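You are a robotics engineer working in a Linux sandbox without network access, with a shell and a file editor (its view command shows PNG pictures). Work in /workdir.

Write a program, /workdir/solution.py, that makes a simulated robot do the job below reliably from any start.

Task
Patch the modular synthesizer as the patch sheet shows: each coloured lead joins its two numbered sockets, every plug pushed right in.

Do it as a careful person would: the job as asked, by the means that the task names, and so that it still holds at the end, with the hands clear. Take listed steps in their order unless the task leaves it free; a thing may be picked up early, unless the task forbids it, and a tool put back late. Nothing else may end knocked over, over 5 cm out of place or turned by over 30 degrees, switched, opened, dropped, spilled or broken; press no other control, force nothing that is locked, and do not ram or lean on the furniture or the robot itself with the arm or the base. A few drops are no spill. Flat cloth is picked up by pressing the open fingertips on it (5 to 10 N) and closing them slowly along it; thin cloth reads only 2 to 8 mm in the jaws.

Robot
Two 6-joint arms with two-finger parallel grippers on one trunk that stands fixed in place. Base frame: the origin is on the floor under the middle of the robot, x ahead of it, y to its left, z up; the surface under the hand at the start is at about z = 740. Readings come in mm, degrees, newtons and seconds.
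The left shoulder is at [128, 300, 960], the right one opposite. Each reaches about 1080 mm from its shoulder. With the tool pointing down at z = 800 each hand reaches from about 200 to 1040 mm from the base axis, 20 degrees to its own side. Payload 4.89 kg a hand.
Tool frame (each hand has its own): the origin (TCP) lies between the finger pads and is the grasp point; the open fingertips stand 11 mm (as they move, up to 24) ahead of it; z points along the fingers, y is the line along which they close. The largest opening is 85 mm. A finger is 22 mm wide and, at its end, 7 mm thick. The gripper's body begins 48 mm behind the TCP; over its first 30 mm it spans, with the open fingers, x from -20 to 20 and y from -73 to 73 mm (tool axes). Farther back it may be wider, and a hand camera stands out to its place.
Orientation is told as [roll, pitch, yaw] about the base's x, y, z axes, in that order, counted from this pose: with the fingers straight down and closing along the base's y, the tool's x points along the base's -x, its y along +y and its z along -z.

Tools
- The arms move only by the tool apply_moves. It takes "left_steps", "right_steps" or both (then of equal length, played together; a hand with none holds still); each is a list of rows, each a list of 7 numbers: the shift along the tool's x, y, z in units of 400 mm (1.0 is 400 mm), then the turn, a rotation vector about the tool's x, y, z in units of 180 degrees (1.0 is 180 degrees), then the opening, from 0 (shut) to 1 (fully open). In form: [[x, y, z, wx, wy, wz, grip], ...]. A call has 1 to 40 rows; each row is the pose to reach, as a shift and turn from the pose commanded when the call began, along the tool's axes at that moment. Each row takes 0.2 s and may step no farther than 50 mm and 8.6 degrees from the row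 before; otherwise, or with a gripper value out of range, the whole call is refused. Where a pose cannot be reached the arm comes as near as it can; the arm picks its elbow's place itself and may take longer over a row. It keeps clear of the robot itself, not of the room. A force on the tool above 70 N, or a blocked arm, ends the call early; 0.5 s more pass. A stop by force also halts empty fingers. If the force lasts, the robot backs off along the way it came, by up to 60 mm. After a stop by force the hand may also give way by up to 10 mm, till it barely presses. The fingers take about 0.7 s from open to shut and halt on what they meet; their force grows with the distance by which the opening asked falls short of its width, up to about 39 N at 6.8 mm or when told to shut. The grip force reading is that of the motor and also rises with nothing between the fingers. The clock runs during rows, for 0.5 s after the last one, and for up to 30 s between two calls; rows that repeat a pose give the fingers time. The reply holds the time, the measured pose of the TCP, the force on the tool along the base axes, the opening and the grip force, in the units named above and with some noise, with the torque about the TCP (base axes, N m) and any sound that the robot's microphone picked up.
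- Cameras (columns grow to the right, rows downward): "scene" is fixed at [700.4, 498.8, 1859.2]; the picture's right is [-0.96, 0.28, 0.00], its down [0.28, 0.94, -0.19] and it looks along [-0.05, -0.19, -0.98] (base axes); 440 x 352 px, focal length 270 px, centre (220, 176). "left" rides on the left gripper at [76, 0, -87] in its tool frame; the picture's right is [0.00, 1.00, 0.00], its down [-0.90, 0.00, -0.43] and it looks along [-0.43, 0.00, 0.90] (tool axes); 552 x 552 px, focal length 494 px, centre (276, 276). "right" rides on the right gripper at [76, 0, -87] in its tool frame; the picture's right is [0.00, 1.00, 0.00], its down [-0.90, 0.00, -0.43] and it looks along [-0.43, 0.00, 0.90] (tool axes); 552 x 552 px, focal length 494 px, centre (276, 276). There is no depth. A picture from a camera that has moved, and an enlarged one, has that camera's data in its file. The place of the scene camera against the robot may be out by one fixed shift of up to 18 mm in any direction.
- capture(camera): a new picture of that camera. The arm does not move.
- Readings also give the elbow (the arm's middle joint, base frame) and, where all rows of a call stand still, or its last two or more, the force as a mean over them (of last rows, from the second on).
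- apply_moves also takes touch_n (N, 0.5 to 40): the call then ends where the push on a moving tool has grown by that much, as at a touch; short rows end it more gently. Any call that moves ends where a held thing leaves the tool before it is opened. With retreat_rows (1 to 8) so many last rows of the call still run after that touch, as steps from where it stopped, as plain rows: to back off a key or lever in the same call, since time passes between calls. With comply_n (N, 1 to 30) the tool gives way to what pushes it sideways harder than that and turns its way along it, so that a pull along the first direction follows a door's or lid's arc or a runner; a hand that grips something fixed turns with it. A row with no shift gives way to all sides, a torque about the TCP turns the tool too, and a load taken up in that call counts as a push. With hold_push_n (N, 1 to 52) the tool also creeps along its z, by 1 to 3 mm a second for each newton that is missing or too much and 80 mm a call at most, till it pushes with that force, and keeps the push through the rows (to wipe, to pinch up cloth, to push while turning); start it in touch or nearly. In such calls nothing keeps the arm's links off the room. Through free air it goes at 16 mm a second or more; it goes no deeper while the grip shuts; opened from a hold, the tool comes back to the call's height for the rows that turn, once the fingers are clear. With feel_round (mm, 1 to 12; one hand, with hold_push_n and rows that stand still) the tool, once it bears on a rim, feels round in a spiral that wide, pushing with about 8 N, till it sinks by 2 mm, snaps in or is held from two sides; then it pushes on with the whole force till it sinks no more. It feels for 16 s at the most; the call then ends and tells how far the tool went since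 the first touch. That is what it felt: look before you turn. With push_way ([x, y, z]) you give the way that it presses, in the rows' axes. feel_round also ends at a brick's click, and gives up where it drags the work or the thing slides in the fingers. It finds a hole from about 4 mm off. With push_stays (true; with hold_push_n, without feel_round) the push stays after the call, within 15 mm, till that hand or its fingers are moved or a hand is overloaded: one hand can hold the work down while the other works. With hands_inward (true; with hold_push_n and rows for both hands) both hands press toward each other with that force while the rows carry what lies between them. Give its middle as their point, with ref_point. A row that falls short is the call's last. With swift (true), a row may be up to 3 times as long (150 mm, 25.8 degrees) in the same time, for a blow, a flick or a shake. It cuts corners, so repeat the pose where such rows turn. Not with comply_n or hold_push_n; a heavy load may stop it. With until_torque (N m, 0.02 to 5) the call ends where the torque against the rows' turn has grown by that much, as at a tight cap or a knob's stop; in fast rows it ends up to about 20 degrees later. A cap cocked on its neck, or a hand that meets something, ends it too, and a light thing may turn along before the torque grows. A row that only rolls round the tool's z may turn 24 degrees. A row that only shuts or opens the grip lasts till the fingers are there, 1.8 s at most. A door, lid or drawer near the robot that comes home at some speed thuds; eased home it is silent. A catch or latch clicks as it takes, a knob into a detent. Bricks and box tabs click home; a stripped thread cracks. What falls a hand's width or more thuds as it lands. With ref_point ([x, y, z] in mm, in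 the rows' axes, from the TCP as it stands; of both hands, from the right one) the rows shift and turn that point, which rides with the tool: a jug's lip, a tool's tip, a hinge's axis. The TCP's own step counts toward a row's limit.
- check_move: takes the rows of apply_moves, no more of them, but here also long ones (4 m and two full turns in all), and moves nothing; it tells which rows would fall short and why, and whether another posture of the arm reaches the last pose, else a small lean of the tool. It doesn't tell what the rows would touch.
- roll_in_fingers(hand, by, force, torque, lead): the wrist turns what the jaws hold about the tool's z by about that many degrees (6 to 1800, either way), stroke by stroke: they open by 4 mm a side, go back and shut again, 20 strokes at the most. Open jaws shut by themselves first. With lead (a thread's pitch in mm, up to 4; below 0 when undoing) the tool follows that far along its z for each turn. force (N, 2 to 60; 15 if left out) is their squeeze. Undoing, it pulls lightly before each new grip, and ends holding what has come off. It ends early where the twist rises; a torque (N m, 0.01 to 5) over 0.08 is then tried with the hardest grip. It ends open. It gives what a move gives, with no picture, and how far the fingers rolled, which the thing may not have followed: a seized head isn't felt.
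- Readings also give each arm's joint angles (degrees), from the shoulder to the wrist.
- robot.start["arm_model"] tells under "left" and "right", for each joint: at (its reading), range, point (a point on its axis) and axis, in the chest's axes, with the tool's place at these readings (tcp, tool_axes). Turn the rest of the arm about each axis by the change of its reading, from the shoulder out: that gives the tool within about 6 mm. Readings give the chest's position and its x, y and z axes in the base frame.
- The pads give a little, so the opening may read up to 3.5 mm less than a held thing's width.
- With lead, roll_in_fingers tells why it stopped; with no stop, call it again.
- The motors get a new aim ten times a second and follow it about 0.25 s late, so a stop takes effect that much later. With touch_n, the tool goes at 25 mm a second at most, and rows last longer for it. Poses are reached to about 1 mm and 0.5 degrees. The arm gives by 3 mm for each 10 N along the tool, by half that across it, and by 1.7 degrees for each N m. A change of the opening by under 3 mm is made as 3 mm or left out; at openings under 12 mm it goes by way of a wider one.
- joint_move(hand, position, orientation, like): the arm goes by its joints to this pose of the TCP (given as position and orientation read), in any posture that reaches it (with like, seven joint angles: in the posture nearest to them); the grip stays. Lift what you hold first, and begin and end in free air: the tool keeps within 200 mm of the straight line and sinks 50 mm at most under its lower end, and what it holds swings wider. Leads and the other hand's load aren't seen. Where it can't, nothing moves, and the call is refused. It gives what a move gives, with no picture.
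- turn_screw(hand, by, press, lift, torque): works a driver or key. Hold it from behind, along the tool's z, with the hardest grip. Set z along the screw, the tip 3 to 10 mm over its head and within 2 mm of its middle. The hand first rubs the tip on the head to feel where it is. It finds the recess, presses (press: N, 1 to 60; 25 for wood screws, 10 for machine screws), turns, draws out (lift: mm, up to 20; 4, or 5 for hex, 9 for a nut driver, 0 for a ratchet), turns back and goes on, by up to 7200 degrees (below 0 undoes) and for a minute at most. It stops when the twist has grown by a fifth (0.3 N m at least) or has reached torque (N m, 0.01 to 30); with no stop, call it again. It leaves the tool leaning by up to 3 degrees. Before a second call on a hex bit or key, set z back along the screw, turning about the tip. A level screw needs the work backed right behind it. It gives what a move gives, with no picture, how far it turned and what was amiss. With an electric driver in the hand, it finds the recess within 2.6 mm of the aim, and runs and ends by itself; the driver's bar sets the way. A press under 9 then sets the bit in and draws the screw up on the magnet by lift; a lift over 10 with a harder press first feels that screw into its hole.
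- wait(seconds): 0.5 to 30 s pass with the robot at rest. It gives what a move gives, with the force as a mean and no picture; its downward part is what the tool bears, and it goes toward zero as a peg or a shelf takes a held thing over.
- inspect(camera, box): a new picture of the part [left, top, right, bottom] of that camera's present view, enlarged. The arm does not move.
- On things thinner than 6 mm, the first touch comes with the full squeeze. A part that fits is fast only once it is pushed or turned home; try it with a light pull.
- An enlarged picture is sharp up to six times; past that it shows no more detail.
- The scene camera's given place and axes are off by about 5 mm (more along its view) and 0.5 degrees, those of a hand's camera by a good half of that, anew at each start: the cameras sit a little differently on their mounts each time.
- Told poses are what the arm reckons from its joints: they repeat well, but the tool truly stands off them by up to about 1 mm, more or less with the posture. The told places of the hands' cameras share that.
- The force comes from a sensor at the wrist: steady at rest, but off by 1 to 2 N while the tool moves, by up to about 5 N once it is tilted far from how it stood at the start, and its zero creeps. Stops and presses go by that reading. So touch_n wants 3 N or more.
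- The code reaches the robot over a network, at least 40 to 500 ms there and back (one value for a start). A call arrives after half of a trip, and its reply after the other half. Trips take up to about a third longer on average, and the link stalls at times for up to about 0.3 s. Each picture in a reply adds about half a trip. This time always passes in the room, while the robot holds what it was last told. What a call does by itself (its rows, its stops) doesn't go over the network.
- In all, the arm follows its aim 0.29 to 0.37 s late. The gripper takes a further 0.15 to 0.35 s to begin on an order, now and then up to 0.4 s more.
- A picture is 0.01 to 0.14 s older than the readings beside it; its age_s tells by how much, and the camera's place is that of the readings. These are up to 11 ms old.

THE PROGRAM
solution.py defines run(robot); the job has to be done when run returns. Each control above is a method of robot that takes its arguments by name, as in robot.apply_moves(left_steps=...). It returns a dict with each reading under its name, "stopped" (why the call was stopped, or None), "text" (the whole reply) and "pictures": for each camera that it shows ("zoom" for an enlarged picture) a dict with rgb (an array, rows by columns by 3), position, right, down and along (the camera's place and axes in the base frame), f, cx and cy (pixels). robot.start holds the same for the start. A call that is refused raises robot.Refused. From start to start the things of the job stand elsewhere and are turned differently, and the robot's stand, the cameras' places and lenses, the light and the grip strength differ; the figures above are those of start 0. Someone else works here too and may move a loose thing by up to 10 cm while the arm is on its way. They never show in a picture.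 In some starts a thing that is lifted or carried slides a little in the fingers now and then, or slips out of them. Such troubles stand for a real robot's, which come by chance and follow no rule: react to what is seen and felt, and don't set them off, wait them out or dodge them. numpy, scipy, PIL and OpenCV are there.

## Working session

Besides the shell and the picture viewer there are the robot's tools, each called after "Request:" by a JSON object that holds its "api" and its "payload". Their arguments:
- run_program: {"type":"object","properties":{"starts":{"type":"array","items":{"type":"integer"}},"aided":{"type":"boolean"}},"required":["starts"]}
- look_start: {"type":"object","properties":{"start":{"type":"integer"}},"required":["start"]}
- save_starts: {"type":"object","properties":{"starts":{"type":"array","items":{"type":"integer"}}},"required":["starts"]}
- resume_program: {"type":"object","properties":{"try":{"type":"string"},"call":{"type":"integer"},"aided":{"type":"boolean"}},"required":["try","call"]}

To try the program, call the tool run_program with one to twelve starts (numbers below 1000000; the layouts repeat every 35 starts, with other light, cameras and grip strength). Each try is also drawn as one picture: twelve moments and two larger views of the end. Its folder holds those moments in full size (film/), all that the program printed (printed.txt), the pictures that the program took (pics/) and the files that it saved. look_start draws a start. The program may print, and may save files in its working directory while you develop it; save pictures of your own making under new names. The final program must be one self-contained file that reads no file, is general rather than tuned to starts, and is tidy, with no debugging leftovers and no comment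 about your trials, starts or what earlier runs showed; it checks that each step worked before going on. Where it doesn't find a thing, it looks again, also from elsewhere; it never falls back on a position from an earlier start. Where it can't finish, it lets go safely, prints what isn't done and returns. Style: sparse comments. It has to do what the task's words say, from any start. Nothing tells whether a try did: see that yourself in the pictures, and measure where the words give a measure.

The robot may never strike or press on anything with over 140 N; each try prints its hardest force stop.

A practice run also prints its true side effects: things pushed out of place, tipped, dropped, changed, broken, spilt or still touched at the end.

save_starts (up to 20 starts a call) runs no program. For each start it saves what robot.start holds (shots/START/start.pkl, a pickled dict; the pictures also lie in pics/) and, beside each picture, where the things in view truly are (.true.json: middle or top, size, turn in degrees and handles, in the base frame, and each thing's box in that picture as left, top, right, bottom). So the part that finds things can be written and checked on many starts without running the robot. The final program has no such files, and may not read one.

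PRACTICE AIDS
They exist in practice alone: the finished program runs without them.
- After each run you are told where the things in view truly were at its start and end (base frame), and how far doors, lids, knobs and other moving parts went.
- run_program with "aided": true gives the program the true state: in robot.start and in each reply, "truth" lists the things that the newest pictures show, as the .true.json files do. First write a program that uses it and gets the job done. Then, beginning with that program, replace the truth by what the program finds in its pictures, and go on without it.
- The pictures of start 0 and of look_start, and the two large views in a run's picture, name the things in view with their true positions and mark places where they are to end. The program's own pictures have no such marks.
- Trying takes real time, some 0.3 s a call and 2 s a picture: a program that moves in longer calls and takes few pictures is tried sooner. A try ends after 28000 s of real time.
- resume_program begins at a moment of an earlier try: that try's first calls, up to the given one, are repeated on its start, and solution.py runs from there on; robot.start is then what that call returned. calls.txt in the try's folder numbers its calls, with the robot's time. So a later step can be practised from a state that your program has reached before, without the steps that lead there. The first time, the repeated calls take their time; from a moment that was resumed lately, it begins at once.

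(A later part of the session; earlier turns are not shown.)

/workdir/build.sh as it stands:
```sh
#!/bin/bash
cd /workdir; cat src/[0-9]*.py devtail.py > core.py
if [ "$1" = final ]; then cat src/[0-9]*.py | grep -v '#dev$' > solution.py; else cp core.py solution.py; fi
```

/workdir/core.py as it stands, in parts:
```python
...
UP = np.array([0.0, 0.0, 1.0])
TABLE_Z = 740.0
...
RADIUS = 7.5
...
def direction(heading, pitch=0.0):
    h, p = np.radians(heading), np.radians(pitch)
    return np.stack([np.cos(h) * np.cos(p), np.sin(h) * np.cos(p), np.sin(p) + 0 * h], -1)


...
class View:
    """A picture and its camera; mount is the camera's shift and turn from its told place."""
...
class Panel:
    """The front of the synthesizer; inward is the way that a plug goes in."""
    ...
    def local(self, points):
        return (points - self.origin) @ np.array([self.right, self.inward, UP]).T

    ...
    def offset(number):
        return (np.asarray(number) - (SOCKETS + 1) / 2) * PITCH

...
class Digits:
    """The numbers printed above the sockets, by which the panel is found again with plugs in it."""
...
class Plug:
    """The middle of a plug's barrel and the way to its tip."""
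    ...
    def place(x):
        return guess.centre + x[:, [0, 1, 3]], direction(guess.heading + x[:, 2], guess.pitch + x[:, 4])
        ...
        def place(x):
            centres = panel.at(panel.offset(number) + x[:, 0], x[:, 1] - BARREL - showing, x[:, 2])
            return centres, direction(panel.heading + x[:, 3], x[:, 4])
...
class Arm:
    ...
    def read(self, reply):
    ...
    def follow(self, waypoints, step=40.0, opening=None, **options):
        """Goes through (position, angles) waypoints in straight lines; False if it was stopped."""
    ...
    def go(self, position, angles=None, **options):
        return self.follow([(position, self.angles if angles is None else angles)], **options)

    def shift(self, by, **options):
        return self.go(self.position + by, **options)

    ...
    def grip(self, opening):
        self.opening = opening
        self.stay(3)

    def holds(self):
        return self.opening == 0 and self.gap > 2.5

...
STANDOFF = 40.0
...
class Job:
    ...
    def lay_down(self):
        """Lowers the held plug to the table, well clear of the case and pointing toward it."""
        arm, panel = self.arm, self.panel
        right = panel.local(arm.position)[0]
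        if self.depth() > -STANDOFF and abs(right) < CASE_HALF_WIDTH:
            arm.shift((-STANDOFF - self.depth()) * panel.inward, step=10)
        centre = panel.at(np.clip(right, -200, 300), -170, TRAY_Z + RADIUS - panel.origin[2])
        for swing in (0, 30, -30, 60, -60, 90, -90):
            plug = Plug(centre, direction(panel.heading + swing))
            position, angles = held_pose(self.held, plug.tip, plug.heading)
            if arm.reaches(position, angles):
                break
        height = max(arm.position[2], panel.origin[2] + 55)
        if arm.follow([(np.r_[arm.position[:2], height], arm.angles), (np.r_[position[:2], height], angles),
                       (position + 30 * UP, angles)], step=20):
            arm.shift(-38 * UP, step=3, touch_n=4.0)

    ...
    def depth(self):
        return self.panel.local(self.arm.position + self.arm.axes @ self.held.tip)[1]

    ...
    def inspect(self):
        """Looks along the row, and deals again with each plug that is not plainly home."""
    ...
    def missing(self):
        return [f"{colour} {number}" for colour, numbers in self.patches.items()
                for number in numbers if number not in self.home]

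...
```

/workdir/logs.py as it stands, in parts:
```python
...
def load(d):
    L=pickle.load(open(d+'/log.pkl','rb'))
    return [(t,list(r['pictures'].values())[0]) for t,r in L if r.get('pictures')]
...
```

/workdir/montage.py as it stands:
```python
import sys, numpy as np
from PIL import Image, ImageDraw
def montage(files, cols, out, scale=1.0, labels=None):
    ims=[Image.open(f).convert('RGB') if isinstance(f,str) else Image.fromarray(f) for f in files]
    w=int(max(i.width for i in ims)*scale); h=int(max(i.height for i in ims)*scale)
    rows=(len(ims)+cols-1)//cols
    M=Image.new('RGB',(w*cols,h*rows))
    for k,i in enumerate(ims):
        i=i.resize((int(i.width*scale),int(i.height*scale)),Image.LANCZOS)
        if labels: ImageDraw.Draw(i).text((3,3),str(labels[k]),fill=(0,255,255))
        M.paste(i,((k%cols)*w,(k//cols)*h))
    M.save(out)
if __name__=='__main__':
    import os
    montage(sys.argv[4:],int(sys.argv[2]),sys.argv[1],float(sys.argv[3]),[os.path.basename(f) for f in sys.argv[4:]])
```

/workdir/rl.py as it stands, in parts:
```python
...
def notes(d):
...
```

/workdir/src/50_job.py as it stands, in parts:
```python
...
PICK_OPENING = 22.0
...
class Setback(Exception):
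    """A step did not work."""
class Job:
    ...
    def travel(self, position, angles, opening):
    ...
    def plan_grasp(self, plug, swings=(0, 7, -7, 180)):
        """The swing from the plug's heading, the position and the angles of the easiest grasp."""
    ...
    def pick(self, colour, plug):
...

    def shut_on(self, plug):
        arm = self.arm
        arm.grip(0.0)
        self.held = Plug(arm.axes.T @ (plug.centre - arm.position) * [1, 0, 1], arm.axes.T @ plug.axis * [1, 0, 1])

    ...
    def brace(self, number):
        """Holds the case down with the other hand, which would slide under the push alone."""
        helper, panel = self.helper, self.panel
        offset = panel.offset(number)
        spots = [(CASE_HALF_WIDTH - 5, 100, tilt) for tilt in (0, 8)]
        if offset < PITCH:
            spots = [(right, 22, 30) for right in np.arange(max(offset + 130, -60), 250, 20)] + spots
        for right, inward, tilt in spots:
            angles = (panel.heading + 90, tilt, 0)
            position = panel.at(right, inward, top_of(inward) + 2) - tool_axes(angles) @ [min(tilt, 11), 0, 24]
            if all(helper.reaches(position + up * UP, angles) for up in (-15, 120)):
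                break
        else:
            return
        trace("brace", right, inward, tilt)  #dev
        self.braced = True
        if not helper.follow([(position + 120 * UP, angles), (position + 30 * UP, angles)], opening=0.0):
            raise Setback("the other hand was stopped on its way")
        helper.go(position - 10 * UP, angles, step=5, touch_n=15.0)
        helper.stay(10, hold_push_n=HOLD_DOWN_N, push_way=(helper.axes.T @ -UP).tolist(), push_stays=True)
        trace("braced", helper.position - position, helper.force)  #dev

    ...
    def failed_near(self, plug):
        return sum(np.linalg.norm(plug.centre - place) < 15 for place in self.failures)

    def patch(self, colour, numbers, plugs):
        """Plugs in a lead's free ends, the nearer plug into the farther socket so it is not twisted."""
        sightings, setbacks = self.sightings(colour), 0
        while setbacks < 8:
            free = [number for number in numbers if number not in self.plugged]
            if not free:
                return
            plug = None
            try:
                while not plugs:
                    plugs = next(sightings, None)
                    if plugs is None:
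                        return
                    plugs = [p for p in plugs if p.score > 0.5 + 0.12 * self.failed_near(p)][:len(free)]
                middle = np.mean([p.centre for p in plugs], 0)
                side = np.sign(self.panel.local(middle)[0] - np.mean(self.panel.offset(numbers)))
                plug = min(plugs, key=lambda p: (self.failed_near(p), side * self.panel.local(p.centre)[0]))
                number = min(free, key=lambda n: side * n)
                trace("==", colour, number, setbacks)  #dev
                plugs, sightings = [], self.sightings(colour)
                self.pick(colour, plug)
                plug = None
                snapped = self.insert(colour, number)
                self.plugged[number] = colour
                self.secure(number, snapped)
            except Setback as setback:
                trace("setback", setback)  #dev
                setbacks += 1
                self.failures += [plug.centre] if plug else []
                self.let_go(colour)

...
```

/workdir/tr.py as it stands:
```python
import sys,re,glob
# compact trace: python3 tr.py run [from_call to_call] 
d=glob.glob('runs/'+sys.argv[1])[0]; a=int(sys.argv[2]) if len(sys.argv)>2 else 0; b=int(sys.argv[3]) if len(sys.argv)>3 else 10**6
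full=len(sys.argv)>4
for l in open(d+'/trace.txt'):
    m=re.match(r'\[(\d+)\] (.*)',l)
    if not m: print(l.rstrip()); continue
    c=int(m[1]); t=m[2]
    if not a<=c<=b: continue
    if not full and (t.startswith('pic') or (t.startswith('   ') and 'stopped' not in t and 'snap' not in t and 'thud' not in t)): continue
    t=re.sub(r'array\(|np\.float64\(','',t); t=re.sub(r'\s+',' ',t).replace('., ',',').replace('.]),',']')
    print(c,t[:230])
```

View /workdir/view/m.png

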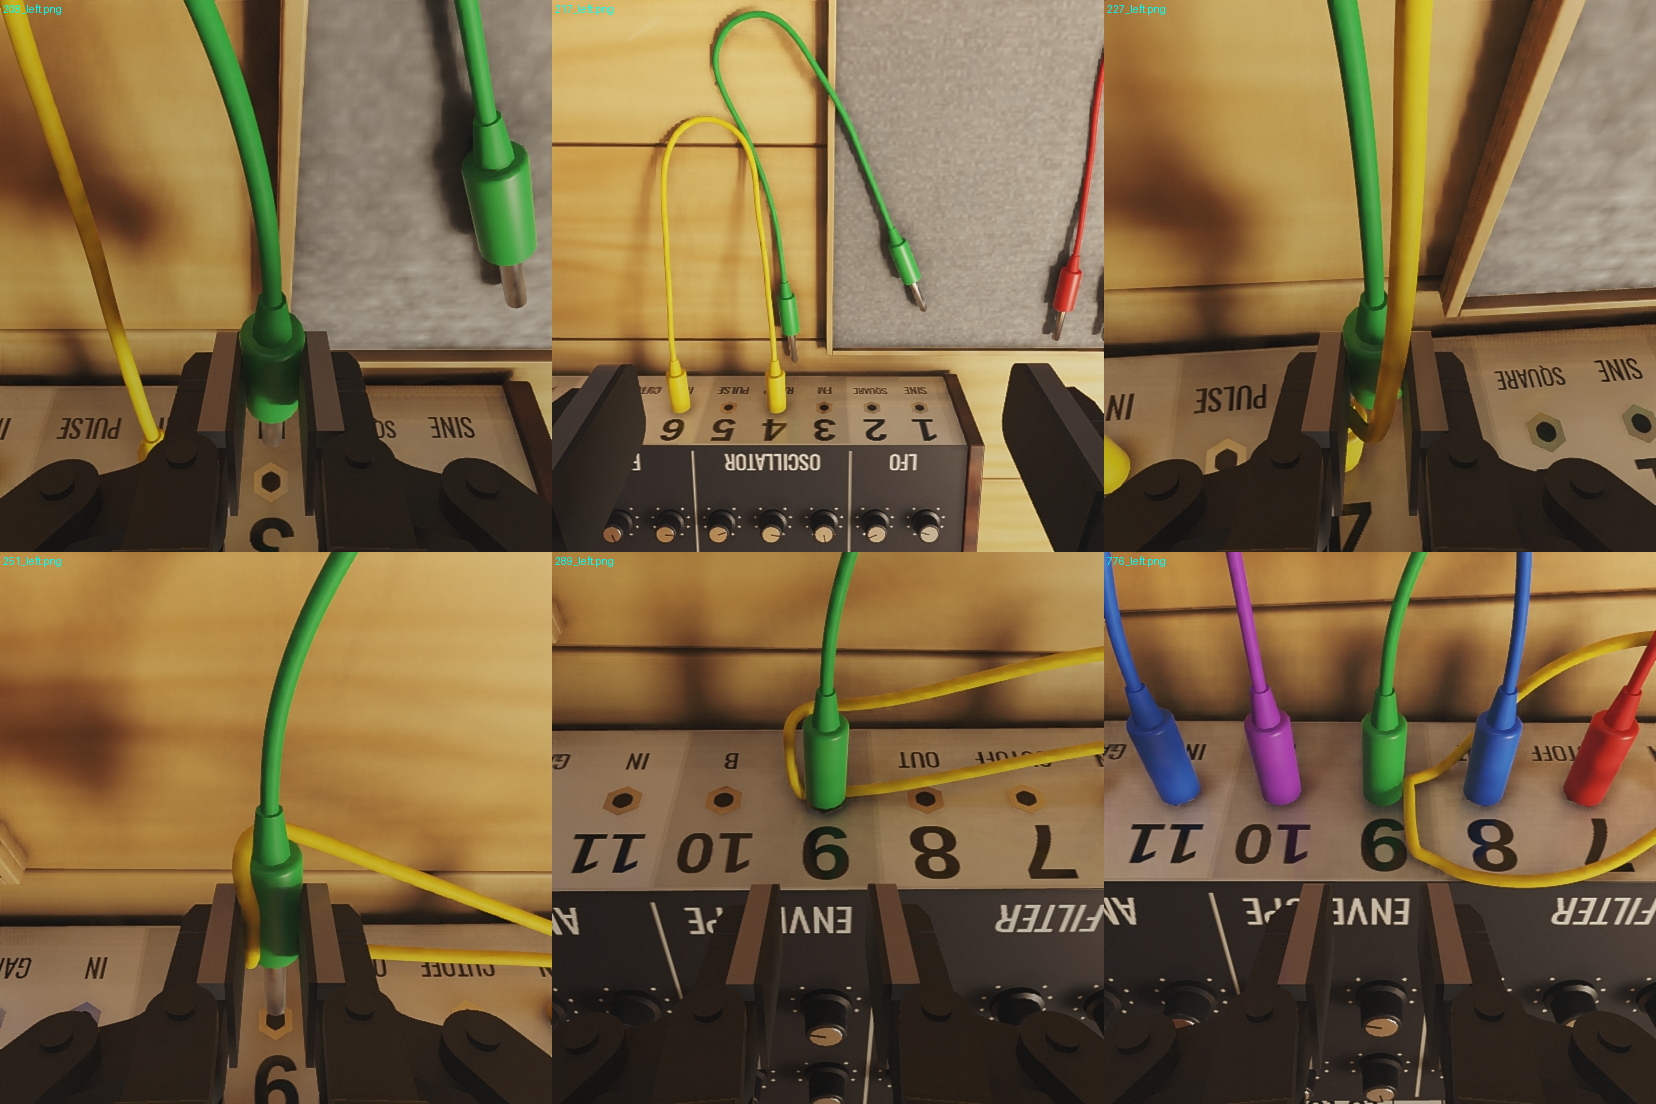

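```bash
cd /workdir; cat exp_state.py; python3 tr.py 018_start80 400 456 | grep -v " tip " | cut -c1-200; python3 tr.py 018_start80 612 700 | cut -c1-200; ls runs/018_start80/pics | grep png | tail -22 | tr '\n' ' '
```

```text
MOUNT=[2.2018601630196866, 1.2925117480832236, -6.25054954045972, -0.09243811117481286, 0.27401051262679765, 0.22251201364294032]
PANEL=([812.3523812123086, 204.68000520102112, 786.0977423739648],-44.960469195660124)
400 held [ 0.2 -0.1 22.4] [-42.7 -0.2 41.7] -> [ 0. 0.3 22.5] [-42.8 0.3 41.9] 0.78
400 hole [-0.3 0. 0.1]
401 SLIP at [ 18.9 -69.4 20.1]
403 setback slipped
408 plugs blue [([ 19,-62] 5, 0.79), ([ 208,-135] -45, 0.75)]
408 == blue 8 7
408 grasp (0, 25, 0)
410 plugs blue [([ 208,-136] -46, 0.86)]
410 grasp (0, 25, 0)
412 lying [ 208.6 -135.4 -34.7] -90.61 -1.38 0.76
412 grasp (0, 25, 0)
414 short 0.52
417 held [ 0.5 0. 22.1] [-41.7 0. 42.9] -> [-0.1 -0.3 22.5] [-42.4 0. 42.9] 0.76
419 held [-0.1 -0.3 22.5] [-42.4 0. 42.9] -> [ 0.5 0. 21.8] [-43.1 0.3 39.4] 0.85
419 track [-0. 0.4 -0. ] 0.84
419 brace 149.00 22 30
421  r 806.70 [685.7 187.6 859.5] [44.8 30.3 -0.4] F [ 0.7 -0.1 0. ] gap 0.00 stopped in row 9 (right hand): the force on the tool changed by as much as was asked; the commanded pose now lies on the r
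422 braced [-0.7 -0.9 -2. ] [-9.1 -7.3 49.4]
424 held [ 0.5 0. 21.8] [-43.1 0.3 39.4] -> [ 0.8 0.2 20.8] [-42.6 0.2 38.7] 0.74
424 hole [-0. -0. 0.1]
438  l 834.00 [746. 315.7 807.8] [-44.7 21.9 0.1] F [-7.7 6.2 -1.4] gap 14.70 snap
444 track [ 0. -0.1 0. ] 0.93
444 seated -0.13 0.85 True
448 plugs blue []
450 plugs blue [([ 12,-61] -23, 0.72)]
450 == blue 11 7
450 grasp (7, 25, 0)
452 plugs blue [([ 9,-62] -23, 0.87)]
452 grasp (7, 25, 0)
454 lying [ 3.7 -77.7 -15. ] -69.08 -9.60 0.41
454 setback the plug does not show from close by
455 == purple 10 0
455 grasp (0, 25, 0)
613 track [-0. 0.1 0.2] 0.89
613 seated 0.10 0.76 True
617 track [-0.3 0. -0.2] 0.92
617 final 12 -0.05 0.74
617 final 13 0.25 0.66
617 final 14 -0.07 0.79
619 track [0.3 0.5 0. ] 0.93
619 final 9 -0.15 0.76
619 final 10 -0.09 0.75
621 track [-0.1 0.2 -0.1] 0.94
621 final 8 0.06 0.84
621 final 6 -0.21 0.75
621 final 7 0.02 0.81
623 track [0.1 0.1 0.1] 0.94
623 final 3 -0.41 0.78
623 final 4 -0.32 0.80
625 track [-0.4 -0.1 0. ] 0.91
625 final 1 -0.50 0.82
627 plugs blue [([ 8,-52] -18, 0.71)]
627 == blue 11 0
627 setback the plug lies where the fingers cannot get at it
630 plugs blue [([ 9,-52] -24, 0.68)]
630 == blue 11 1
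630 setback the plug lies where the fingers cannot get at it
633 plugs blue [([ 8,-52] -18, 0.72)]
635 plugs blue [([ 6,-51] -21, 0.76)]
635 == blue 11 2
635 setback the plug lies where the fingers cannot get at it
638 plugs blue [([ 8,-52] -18, 0.73)]
640 plugs blue [([ 7,-51] -21, 0.77)]
642 plugs blue [([ 10,-53] -23, 0.72)]
644 plugs blue [([ 11,-54] -22, 0.73)]
646 plugs blue [([ 6,-53] -21, 0.85)]
648 plugs blue []
650 plugs blue []
652 track [ 0.6 -1. -0.1] 0.92
652 final 12 -0.07 0.74
652 final 13 0.16 0.71
652 final 14 -0.07 0.77
654 track [-0.5 0. 0. ] 0.93
654 final 9 -0.23 0.75
654 final 10 -0.32 0.75
656 track [ 0.4 0.4 -0. ] 0.94
656 final 8 0.10 0.84
656 final 6 -0.22 0.76
656 final 7 0.04 0.81
658 track [-0.3 0.1 -0. ] 0.94
658 final 3 -0.52 0.76
658 final 4 -0.13 0.76
660 track [-0.3 -0.3 0.2] 0.91
660 final 1 -0.63 0.82
662 plugs blue [([ 9,-52] -24, 0.69)]
662 == blue 11 0
662 setback the plug lies where the fingers cannot get at it
665 plugs blue [([ 9,-52] -24, 0.69)]
665 == blue 11 1
665 setback the plug lies where the fingers cannot get at it
668 plugs blue [([ 9,-52] -24, 0.69)]
670 plugs blue [([ 7,-51] -21, 0.76)]
670 == blue 11 2
670 setback the plug lies where the fingers cannot get at it
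673 plugs blue [([ 8,-52] -19, 0.72)]
675 plugs blue [([ 7,-51] -21, 0.77)]
677 plugs blue [([ 10,-54] -23, 0.72)]
679 plugs blue [([ 11,-53] -22, 0.74)]
681 plugs blue [([ 6,-54] -21, 0.86)]
683 plugs blue []
685 plugs blue []
687 track [ 0.5 -1.3 -0.1] 0.92
687 final 12 -0.12 0.73
687 final 13 0.19 0.68
687 final 14 0.04 0.77
689 track [ 0. 0. -0.] 0.93
689 final 9 -0.17 0.76
689 final 10 -0.25 0.74
691 track [ 0.1 0.3 -0. ] 0.94
691 final 8 -0.04 0.83
691 final 6 -0.23 0.76
691 final 7 -0.09 0.82
693 track [-0.2 0.2 0.1] 0.94
693 final 3 -0.58 0.76
693 final 4 -0.23 0.83
695 track [-0. -0.2 0.1] 0.91
695 final 1 -0.54 0.82
697 cpu 167.45
705_left.png 707_left.png 709_left.png 712_left.png 714_left.png 716_left.png 718_left.png 721_left.png 724_left.png 726_left.png 729_left.png 731_left.png 733_left.png 735_left.png 737_left.png 739_left.png 741_left.png 743_left.png 745_left.png 747_left.png 749_left.png 752_left.png 
```

```bash
cd /workdir; P=runs/018_start80/pics; ls $P | grep png | awk -F_ '$1>485 && $1<515' | tr '\n' ' '; python3 - <<'E'
import pickle,glob
N=[n for n in pickle.load(open('runs/018_start80/notes.pkl','rb')) if n['tag']!='truth']
F=sorted(glob.glob('runs/018_start80/pics/*_left.png'))[1:]
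print(len(N),len(F))
sel=[f for n,f in zip(N,F) if n['call'] in (408,450,452,454,627,646)]
from montage import montage
montage(sel,3,'view/m.png',1.0,sel)
E
```

```text
493_left.png 497_left.png 499_left.png 501_left.png 503_left.png 506_left.png 508_left.png 513_left.png 158 158
```

View /workdir/view/m.png

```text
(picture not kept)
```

```bash
cd /workdir; rm -rf src_018; cp -r src src_018; python3 - <<'E'
p='src/50_job.py'; s=open(p).read()
s=s.replace('''        if not helper.follow([(position + 120 * UP, angles), (position + 30 * UP, angles)], opening=0.0):
            raise Setback("the other hand was stopped on its way")
        helper.go(position - 10 * UP, angles, step=5, touch_n=15.0)
''','''        if not helper.follow([(position + up * UP, angles) for up in (120, 40, 16)], opening=0.0):
            raise Setback("the other hand was stopped on its way")
        helper.go(position - 10 * UP, angles, step=1.5, touch_n=8.0)
''')
s=s.replace('''    def shut_on(self, plug):
''','''    def draw_clear(self, plug):
        """Drags a plug that could not be picked up away from the case, by its cable."""
        arm = self.arm
        cable = Plug(np.r_[(plug.centre - 35 * plug.axis)[:2], TABLE_Z + RADIUS], direction(plug.heading))
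        _, position, angles = self.plan_grasp(cable, (0, 20, -20, 180))
        self.travel(position + 28 * UP, angles, 16.0)
        arm.go(position, angles, step=2.0, touch_n=4.0)
        arm.grip(0.0)
        arm.shift(10 * UP - 70 * self.panel.inward, step=10, touch_n=10.0)
        arm.grip(PICK_OPENING)
        raise Setback("the plug had to be drawn clear first")

    def shut_on(self, plug):
''')
s=s.replace('''    def patch(self, colour, numbers, plugs):
        """Plugs in a lead's free ends, the nearer plug into the farther socket so it is not twisted."""
''','''    def choose(self, plugs, free):
        """The next plug and its socket, paired so that the lead is not twisted."""
        def right(plug):
            return self.panel.local(plug.centre)[0]
        side = np.sign(np.mean([right(plug) for plug in plugs]) - np.mean(self.panel.offset(free)))
        pairs = zip(sorted(plugs, key=lambda plug: side * right(plug)), sorted(free, key=lambda n: side * n))
        return min(pairs, key=lambda pair: self.failed_near(pair[0]))

    def patch(self, colour, numbers, plugs):
        """Plugs in a lead's free ends, beginning with the plugs already seen."""
''')
s=s.replace('''0.5 + 0.12 * self.failed_near(p)][:len(free)]
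                middle = np.mean([p.centre for p in plugs], 0)
                side = np.sign(self.panel.local(middle)[0] - np.mean(self.panel.offset(numbers)))
                plug = min(plugs, key=lambda p: (self.failed_near(p), side * self.panel.local(p.centre)[0]))
                number = min(free, key=lambda n: side * n)
''','''0.5 + 0.1 * self.failed_near(p)][:len(free)]
                plug, number = self.choose(plugs, free)
''')
s=s.replace('''                self.pick(colour, plug)
                plug = None
''','''                if self.failed_near(plug) == 2:
                    self.draw_clear(plug)
                self.pick(colour, plug)
                plug = None
''')
open(p,'w').write(s)
E
diff src_018/50_job.py src/50_job.py | head -90; sed -n '622,630p' runs/018_start80/calls.txt; python3 - <<'E'
import pickle
N=[n for n in pickle.load(open('/workdir/runs/018_start80/notes.pkl','rb')) if n['tag']!='truth']
print([(n['call'],n['tag']) for n in N[:14]]); print(N[5].keys(), N[5]['picture'].keys())
E
```

```text
179a180,191
>     def draw_clear(self, plug):
>         """Drags a plug that could not be picked up away from the case, by its cable."""
>         arm = self.arm
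>         cable = Plug(np.r_[(plug.centre - 35 * plug.axis)[:2], TABLE_Z + RADIUS], direction(plug.heading))
>         _, position, angles = self.plan_grasp(cable, (0, 20, -20, 180))
>         self.travel(position + 28 * UP, angles, 16.0)
>         arm.go(position, angles, step=2.0, touch_n=4.0)
>         arm.grip(0.0)
>         arm.shift(10 * UP - 70 * self.panel.inward, step=10, touch_n=10.0)
>         arm.grip(PICK_OPENING)
>         raise Setback("the plug had to be drawn clear first")
> 
244c256
<         if not helper.follow([(position + 120 * UP, angles), (position + 30 * UP, angles)], opening=0.0):
---
>         if not helper.follow([(position + up * UP, angles) for up in (120, 40, 16)], opening=0.0):
246c258
<         helper.go(position - 10 * UP, angles, step=5, touch_n=15.0)
---
>         helper.go(position - 10 * UP, angles, step=1.5, touch_n=8.0)
369a382,389
>     def choose(self, plugs, free):
>         """The next plug and its socket, paired so that the lead is not twisted."""
>         def right(plug):
>             return self.panel.local(plug.centre)[0]
>         side = np.sign(np.mean([right(plug) for plug in plugs]) - np.mean(self.panel.offset(free)))
>         pairs = zip(sorted(plugs, key=lambda plug: side * right(plug)), sorted(free, key=lambda n: side * n))
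>         return min(pairs, key=lambda pair: self.failed_near(pair[0]))
> 
371c391
<         """Plugs in a lead's free ends, the nearer plug into the farther socket so it is not twisted."""
---
>         """Plugs in a lead's free ends, beginning with the plugs already seen."""
383,387c403,404
<                     plugs = [p for p in plugs if p.score > 0.5 + 0.12 * self.failed_near(p)][:len(free)]
<                 middle = np.mean([p.centre for p in plugs], 0)
<                 side = np.sign(self.panel.local(middle)[0] - np.mean(self.panel.offset(numbers)))
<                 plug = min(plugs, key=lambda p: (self.failed_near(p), side * self.panel.local(p.centre)[0]))
<                 number = min(free, key=lambda n: side * n)
---
>                     plugs = [p for p in plugs if p.score > 0.5 + 0.1 * self.failed_near(p)][:len(free)]
>                 plug, number = self.choose(plugs, free)
389a407,408
>                 if self.failed_near(plug) == 2:
>                     self.draw_clear(plug)
622 1155.0 s apply_moves
623 1155.1 s capture
624 1157.8 s apply_moves
625 1157.9 s capture
626 1161.4 s apply_moves
627 1161.5 s capture
628 1164.0 s apply_moves
629 1165.2 s apply_moves
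630 1165.3 s capture
[(3, 'row'), (5, 'row'), (7, 'cal'), (9, 'cal'), (11, 'cal'), (13, 'cal'), (15, 'cal'), (17, 'cal'), (19, 'cal'), (21, 'sheet'), (23, 'over'), (25, 'over'), (27, 'far'), (29, 'near')]
dict_keys(['call', 'tag', 'picture', 'mount', 'seated', 'position', 'axes', 'panel', 'extra']) dict_keys(['position', 'right', 'down', 'along', 'f', 'cx', 'cy', 'age_s', 'hand', 'gap'])
```

```bash
cd /workdir; cat > exp10.py <<'E'

# resume helper: restore the job's state from an earlier try
def _resumed(self):
    import glob, pickle
    from PIL import Image
    N = [n for n in pickle.load(open(f"/workdir/runs/{_TRY}/notes.pkl", "rb")) if n["tag"] != "truth"]
    F = sorted(glob.glob(f"/workdir/runs/{_TRY}/pics/*_left.png"))[1:]
    last = [n for n in N if n["call"] <= _CALL][-1]
    self.mount, self.panel = last["mount"], Panel(*last["panel"])
    first = [n for n in N if n["tag"] == "sheet"][0]
    views = [View(dict(n["picture"], rgb=np.array(Image.open(f).convert("RGB"))), self.mount) for n, f in zip(N, F) if n["tag"] == "cal"]
    self.digits = Digits(views, Panel(*first["panel"]))
    self.patches = dict(red=[1, 7], green=[3, 9], yellow=[4, 6], blue=[8, 11], purple=[10, 12], white=[13, 14])
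    self.plugged = dict(last["seated"]); self.home = set(self.plugged)
    self.helper.opening = 0.0
    for _ in range(2):
        self.failures = []
        for colour in self.patches:
            self.patch(colour, self.patches[colour], [])
        self.inspect()
        if not self.missing(): break
Job.run = _resumed
_TRY, _CALL = "018_start80", 625
E
./build.sh && cat core.py exp10.py > solution.py
```

```text
(no output)
```

Request:
{"api": "resume_program", "payload": {"try": "018_start80", "call": 625, "aided": true}}

```text
start 80: the program ran to its end; ended at 1344 s after 104 calls; force stops 0; side effects: none; picture: runs/019_start80/film.png
truly, at the start (base frame, mm): blue synthesizer lead middle [472.0, 297.0, 749.0]; blue synthesizer plug middle [577.0, 218.0, 753.0], turned -136.0 degrees; blue synthesizer plug middle [548.0, 189.0, 753.0], turned -136.0 degrees; red synthesizer lead middle [899.0, 730.0, 749.0]; red synthesizer plug middle [1006.0, 652.0, 753.0], turned -135.0 degrees; red synthesizer plug middle [977.0, 623.0, 753.0], turned -135.0 degrees; purple synthesizer lead middle [413.0, 240.0, 749.0]; purple synthesizer plug middle [518.0, 160.0, 753.0], turned -136.0 degrees; purple synthesizer plug middle [489.0, 132.0, 753.0], turned -136.0 degrees; green synthesizer lead middle [841.0, 672.0, 749.0]; green synthesizer plug middle [948.0, 594.0, 753.0], turned -135.0 degrees; green synthesizer plug middle [919.0, 565.0, 753.0], turned -135.0 degrees; white synthesizer lead middle [354.0, 183.0, 749.0]; white synthesizer plug middle [459.0, 103.0, 753.0], turned -136.0 degrees; white synthesizer plug middle [430.0, 75.0, 753.0], turned -136.0 degrees; yellow synthesizer lead middle [783.0, 614.0, 749.0]
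truly, at the end (base frame, mm): blue synthesizer lead middle [665.0, 406.0, 755.0]; blue synthesizer plug middle [787.0, 373.0, 748.0], turned -122.0 degrees; blue synthesizer plug middle [759.0, 303.0, 788.0], turned -135.0 degrees; red synthesizer lead middle [785.0, 487.0, 765.0]; red synthesizer plug middle [947.0, 491.0, 788.0], turned -135.0 degrees; red synthesizer plug middle [786.0, 330.0, 788.0], turned -135.0 degrees; purple synthesizer lead middle [588.0, 313.0, 765.0]; purple synthesizer plug middle [705.0, 250.0, 788.0], turned -135.0 degrees; purple synthesizer plug middle [652.0, 196.0, 788.0], turned -135.0 degrees; green synthesizer lead middle [731.0, 436.0, 765.0]; green synthesizer plug middle [893.0, 438.0, 788.0], turned -135.0 degrees; green synthesizer plug middle [732.0, 277.0, 788.0], turned -135.0 degrees; white synthesizer lead middle [524.0, 250.0, 768.0]; white synthesizer plug middle [625.0, 169.0, 788.0], turned -135.0 degrees; white synthesizer plug middle [598.0, 142.0, 788.0], turned -135.0 degrees; yellow synthesizer lead middle [749.0, 472.0, 762.0]
Not done: these plugs are not home: blue 11
```

```bash
cd /workdir; python3 tr.py 019_start80 0 200 | grep -vE "final|track" | cut -c1-200 | head -50; grep -E "^\[(1[0-9]|2[0-2])\]  " runs/019_start80/trace.txt | cut -c1-200;  python3 - <<'E'
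import pickle,glob
N=[n for n in pickle.load(open('runs/019_start80/notes.pkl','rb')) if n['tag']!='truth']
F=sorted(glob.glob('runs/019_start80/pics/*_left.png'))[-len(N):]
print([(n['call'],n['tag']) for n in N][:14])
sel=F[:9]
from montage import montage
montage(sel,3,'view/m.png',0.8,sel)
E
```

```text
2 plugs blue [([ 7,-53] -18, 0.71)]
2 == blue 11 0
2 setback the plug lies where the fingers cannot get at it
5 plugs blue [([ 8,-52] -19, 0.71)]
5 == blue 11 1
5 setback the plug lies where the fingers cannot get at it
8 plugs blue [([ 7,-52] -18, 0.71)]
8 == blue 11 2
8 grasp (0, 25, 0)
13 setback the plug had to be drawn clear first
16 plugs blue [([-41,-50] 9, 0.73)]
16 == blue 11 3
16 setback the plug lies where the fingers cannot get at it
19 plugs blue [([-42,-50] 11, 0.78)]
19 == blue 11 4
19 setback the plug lies where the fingers cannot get at it
22 plugs blue [([-42,-50] 11, 0.79)]
22 == blue 11 5
22 grasp (0, 25, 0)
24  l 1208.00 [736.3 399.4 772.4] [-33.8 25.1 0.1] F [-0.2 -1.2 2.1] gap 15.70 stopped in row 16 (left hand): the force on the tool changed by as much as was asked; the commanded pose now lies on the 
26  l 1211.50 [728.6 405.5 776.5] [-34.1 26. 0. ] F [ 1.8 -5.5 5.5] gap 1.90 stopped in row 3 (left hand): the force on the tool changed by as much as was asked; the commanded pose now lies on the row
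27 setback the plug had to be drawn clear first
31 plugs blue [([-45,-49] 12, 0.79)]
33 plugs blue []
35 plugs blue [([-43,-51] 13, 0.8)]
35 == blue 11 6
35 setback the plug lies where the fingers cannot get at it
38 plugs blue [([-45,-49] 13, 0.79)]
40 plugs blue []
42 plugs blue [([-43,-50] 12, 0.8)]
44 plugs blue [([-44,-53] 5, 0.7)]
46 plugs blue []
48 plugs blue []
50 plugs blue []
62 plugs blue [([-44,-50] 12, 0.8)]
62 == blue 11 0
62 setback the plug lies where the fingers cannot get at it
65 plugs blue [([-44,-49] 12, 0.79)]
65 == blue 11 1
65 setback the plug lies where the fingers cannot get at it
68 plugs blue [([-45,-50] 13, 0.8)]
68 == blue 11 2
68 grasp (0, 25, 0)
70  l 1287.10 [737.8 400.2 772.4] [-31.7 24.9 0. ] F [-0.5 -0.6 2.7] gap 15.70 stopped in row 14 (left hand): the force on the tool changed by as much as was asked; the commanded pose now lies on the 
72  l 1291.20 [728.6 406.6 778.1] [-31.9 25.9 -0.2] F [ 1.4 -3.8 3.8] gap 2.40 stopped in row 3 (left hand): the force on the tool changed by as much as was asked; the commanded pose now lies on the r
73 setback the plug had to be drawn clear first
77 plugs blue [([-48,-50] 12, 0.82)]
77 == blue 11 3
77 setback the plug lies where the fingers cannot get at it
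80 plugs blue [([-47,-49] 11, 0.81)]
[10]    l 1178.80 [716.6 381.3 766.7] [-63.2  25.2   0.1] F [-0.3 -0.6  1.6] gap 16.30  
[11]    l 1180.60 [716.6 381.2 766.7] [-63.2  25.2   0.1] F [-0.5 -0.6  0.6] gap 2.90  
[12]    l 1184.40 [667.5 430.5 776.6] [-63.2  25.2   0.1] F [-0.4 -0.7  0.3] gap 2.90  
[13]    l 1186.20 [666.7 429.8 776.7] [-63.2  25.2   0.1] F [-0.1 -0.5  0.7] gap 22.10  
[14]    l 1188.40 [666.5 430.7 879.7] [-63.2  25.2   0.1] F [-0.4 -1.4  1.3] gap 22.10  
[15]    l 1190.60 [ 651.3  426.5 1017.7] [-45.3  -0.1   0.2] F [-0.9  0.1  0.1] gap 85.10  
[17]    l 1193.80 [ 651.4  426.6 1017.6] [-45.3  -0.1   0.2] F [-0.8 -0.1  0.2] gap 85.10  
[18]    l 1195.20 [ 687.2  459.5 1016.5] [-44.8  -0.2  -0.3] F [-1.5 -0.9  0.1] gap 85.10  
[20]    l 1198.50 [ 687.2  459.5 1016.5] [-44.8  -0.2  -0.3] F [-1.6 -0.7  0. ] gap 85.10  
[21]    l 1199.70 [ 686.7  460.2 1017.4] [-44.8   0.3   0. ] F [-1.2  0.1  0.5] gap 85.10  
[(2, 'over'), (5, 'over'), (8, 'over'), (16, 'over'), (19, 'over'), (22, 'over'), (31, 'over'), (33, 'over'), (35, 'over'), (38, 'over'), (40, 'over'), (42, 'over'), (44, 'over'), (46, 'over')]
```

View /workdir/view/m.png

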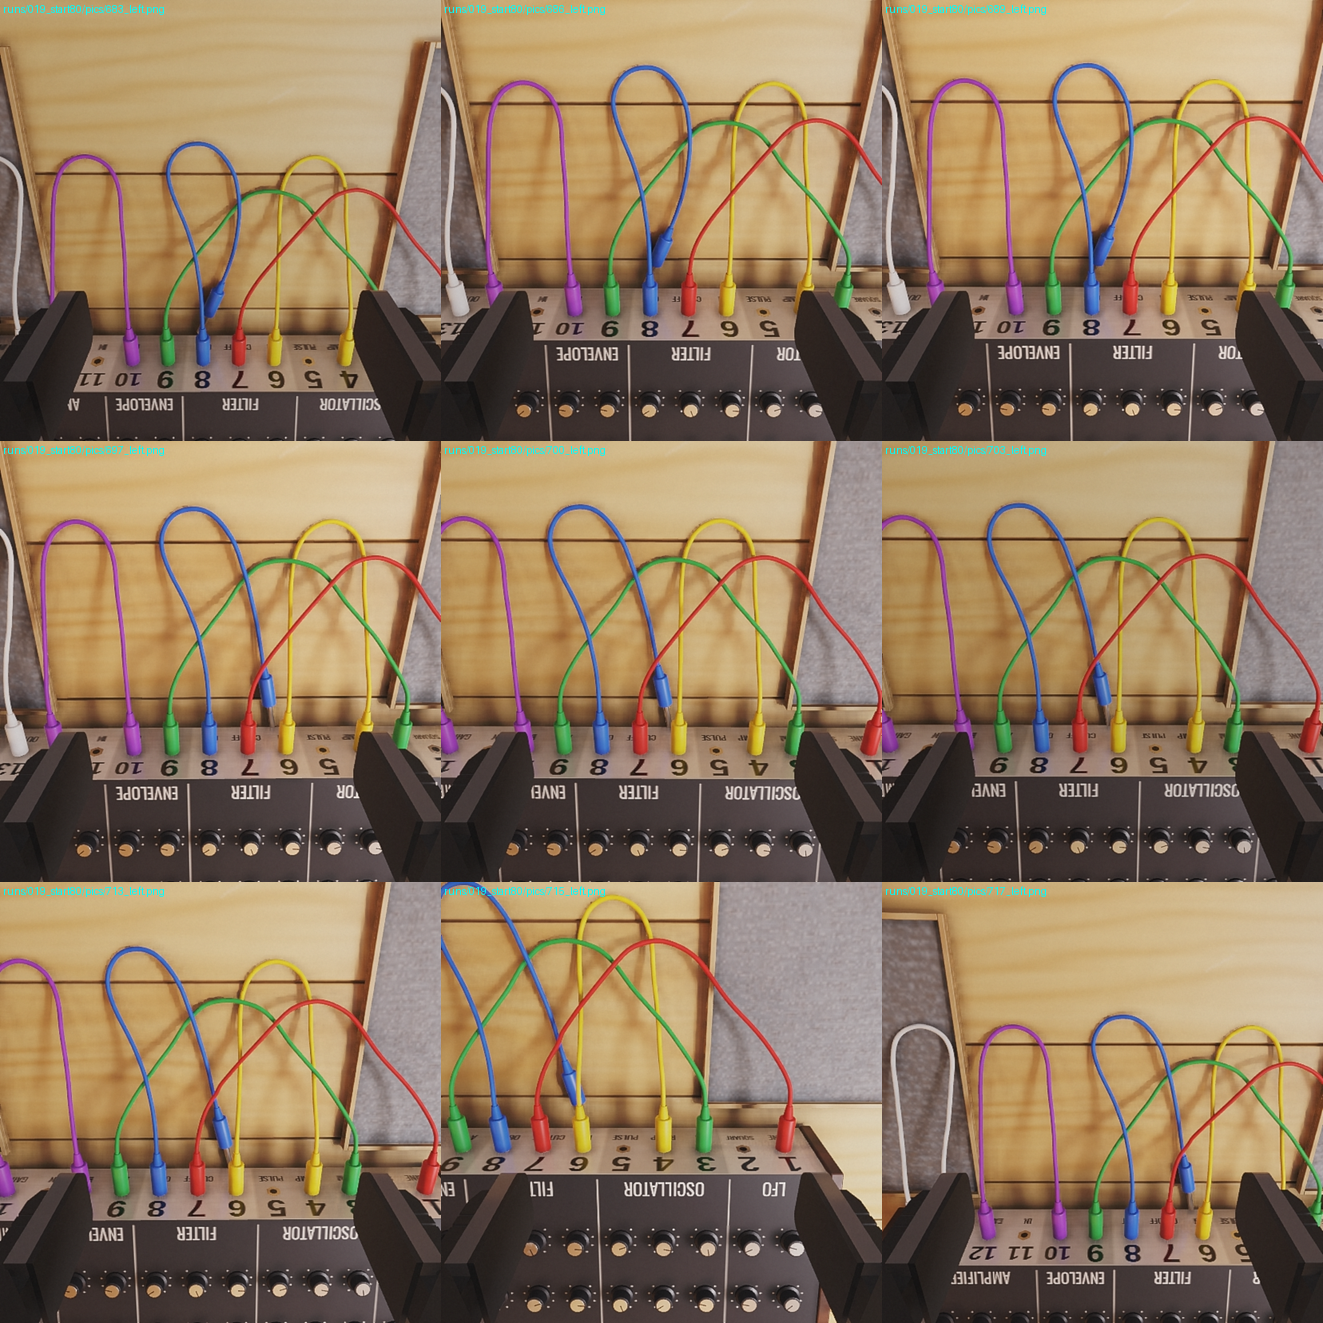

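```bash
cd /workdir; python3 - <<'E'
p='src/50_job.py'; s=open(p).read()
s=s.replace('''        """Drags a plug that could not be picked up away from the case, by its cable."""
        arm = self.arm
        cable''','''        """Takes a plug that could not be picked up by its cable, to lay it down in a better place."""
        cable''')
s=s.replace('''        arm.go(position, angles, step=2.0, touch_n=4.0)
        arm.grip(0.0)
        arm.shift(10 * UP - 70 * self.panel.inward, step=10, touch_n=10.0)
        arm.grip(PICK_OPENING)
        raise Setback("the plug had to be drawn clear first")
''','''        self.arm.go(position, angles, step=2.0, touch_n=4.0)
        self.shut_on(plug)
        raise Setback("the plug has to be moved first")
''')
s=s.replace('''            arm.shift((-STANDOFF - self.depth()) * panel.inward, step=10)
''','''            arm.shift((-STANDOFF - self.depth()) * panel.inward, step=10, touch_n=20.0)
''')
s=s.replace('''                       (position + 30 * UP, angles)], step=20):''','''                       (position + 30 * UP, angles)], step=20, touch_n=10.0):''')
open(p,'w').write(s)
p='src/40_arm.py'; s=open(p).read()
s=s.replace("self.gap > 2.5","self.gap > 1.5")
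open(p,'w').write(s)
E
./build.sh && cat core.py exp10.py > solution.py; grep -h "gap 0\.[5-9]\|gap 1\.[0-9]0 \|gap 2\.[0-9]0 " runs/018_*/trace.txt | grep "   l " | head
```

```text
(no output)
```

Request:
{"api": "resume_program", "payload": {"try": "018_start80", "call": 625, "aided": true}}

```text
start 80: the program ran to its end; ended at 1293 s after 72 calls; force stops 0; side effects: none; picture: runs/020_start80/film.png
truly, at the start (base frame, mm): blue synthesizer lead middle [472.0, 297.0, 749.0]; blue synthesizer plug middle [577.0, 218.0, 753.0], turned -136.0 degrees; blue synthesizer plug middle [548.0, 189.0, 753.0], turned -136.0 degrees; red synthesizer lead middle [899.0, 730.0, 749.0]; red synthesizer plug middle [1006.0, 652.0, 753.0], turned -135.0 degrees; red synthesizer plug middle [977.0, 623.0, 753.0], turned -135.0 degrees; purple synthesizer lead middle [413.0, 240.0, 749.0]; purple synthesizer plug middle [518.0, 160.0, 753.0], turned -136.0 degrees; purple synthesizer plug middle [489.0, 132.0, 753.0], turned -136.0 degrees; green synthesizer lead middle [841.0, 672.0, 749.0]; green synthesizer plug middle [948.0, 594.0, 753.0], turned -135.0 degrees; green synthesizer plug middle [919.0, 565.0, 753.0], turned -135.0 degrees; white synthesizer lead middle [354.0, 183.0, 749.0]; white synthesizer plug middle [459.0, 103.0, 753.0], turned -136.0 degrees; white synthesizer plug middle [430.0, 75.0, 753.0], turned -136.0 degrees; yellow synthesizer lead middle [783.0, 614.0, 749.0]
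truly, at the end (base frame, mm): blue synthesizer lead middle [638.0, 346.0, 767.0]; blue synthesizer plug middle [678.0, 223.0, 788.0], turned -135.0 degrees; blue synthesizer plug middle [759.0, 303.0, 788.0], turned -135.0 degrees; red synthesizer lead middle [785.0, 491.0, 769.0]; red synthesizer plug middle [947.0, 491.0, 788.0], turned -135.0 degrees; red synthesizer plug middle [786.0, 330.0, 788.0], turned -135.0 degrees; purple synthesizer lead middle [588.0, 312.0, 764.0]; purple synthesizer plug middle [705.0, 250.0, 788.0], turned -135.0 degrees; purple synthesizer plug middle [652.0, 196.0, 788.0], turned -135.0 degrees; green synthesizer lead middle [731.0, 437.0, 767.0]; green synthesizer plug middle [893.0, 438.0, 788.0], turned -135.0 degrees; green synthesizer plug middle [732.0, 277.0, 788.0], turned -135.0 degrees; white synthesizer lead middle [524.0, 250.0, 768.0]; white synthesizer plug middle [625.0, 169.0, 788.0], turned -135.0 degrees; white synthesizer plug middle [598.0, 142.0, 788.0], turned -135.0 degrees; yellow synthesizer lead middle [749.0, 472.0, 763.0]
All plugs are home.
```

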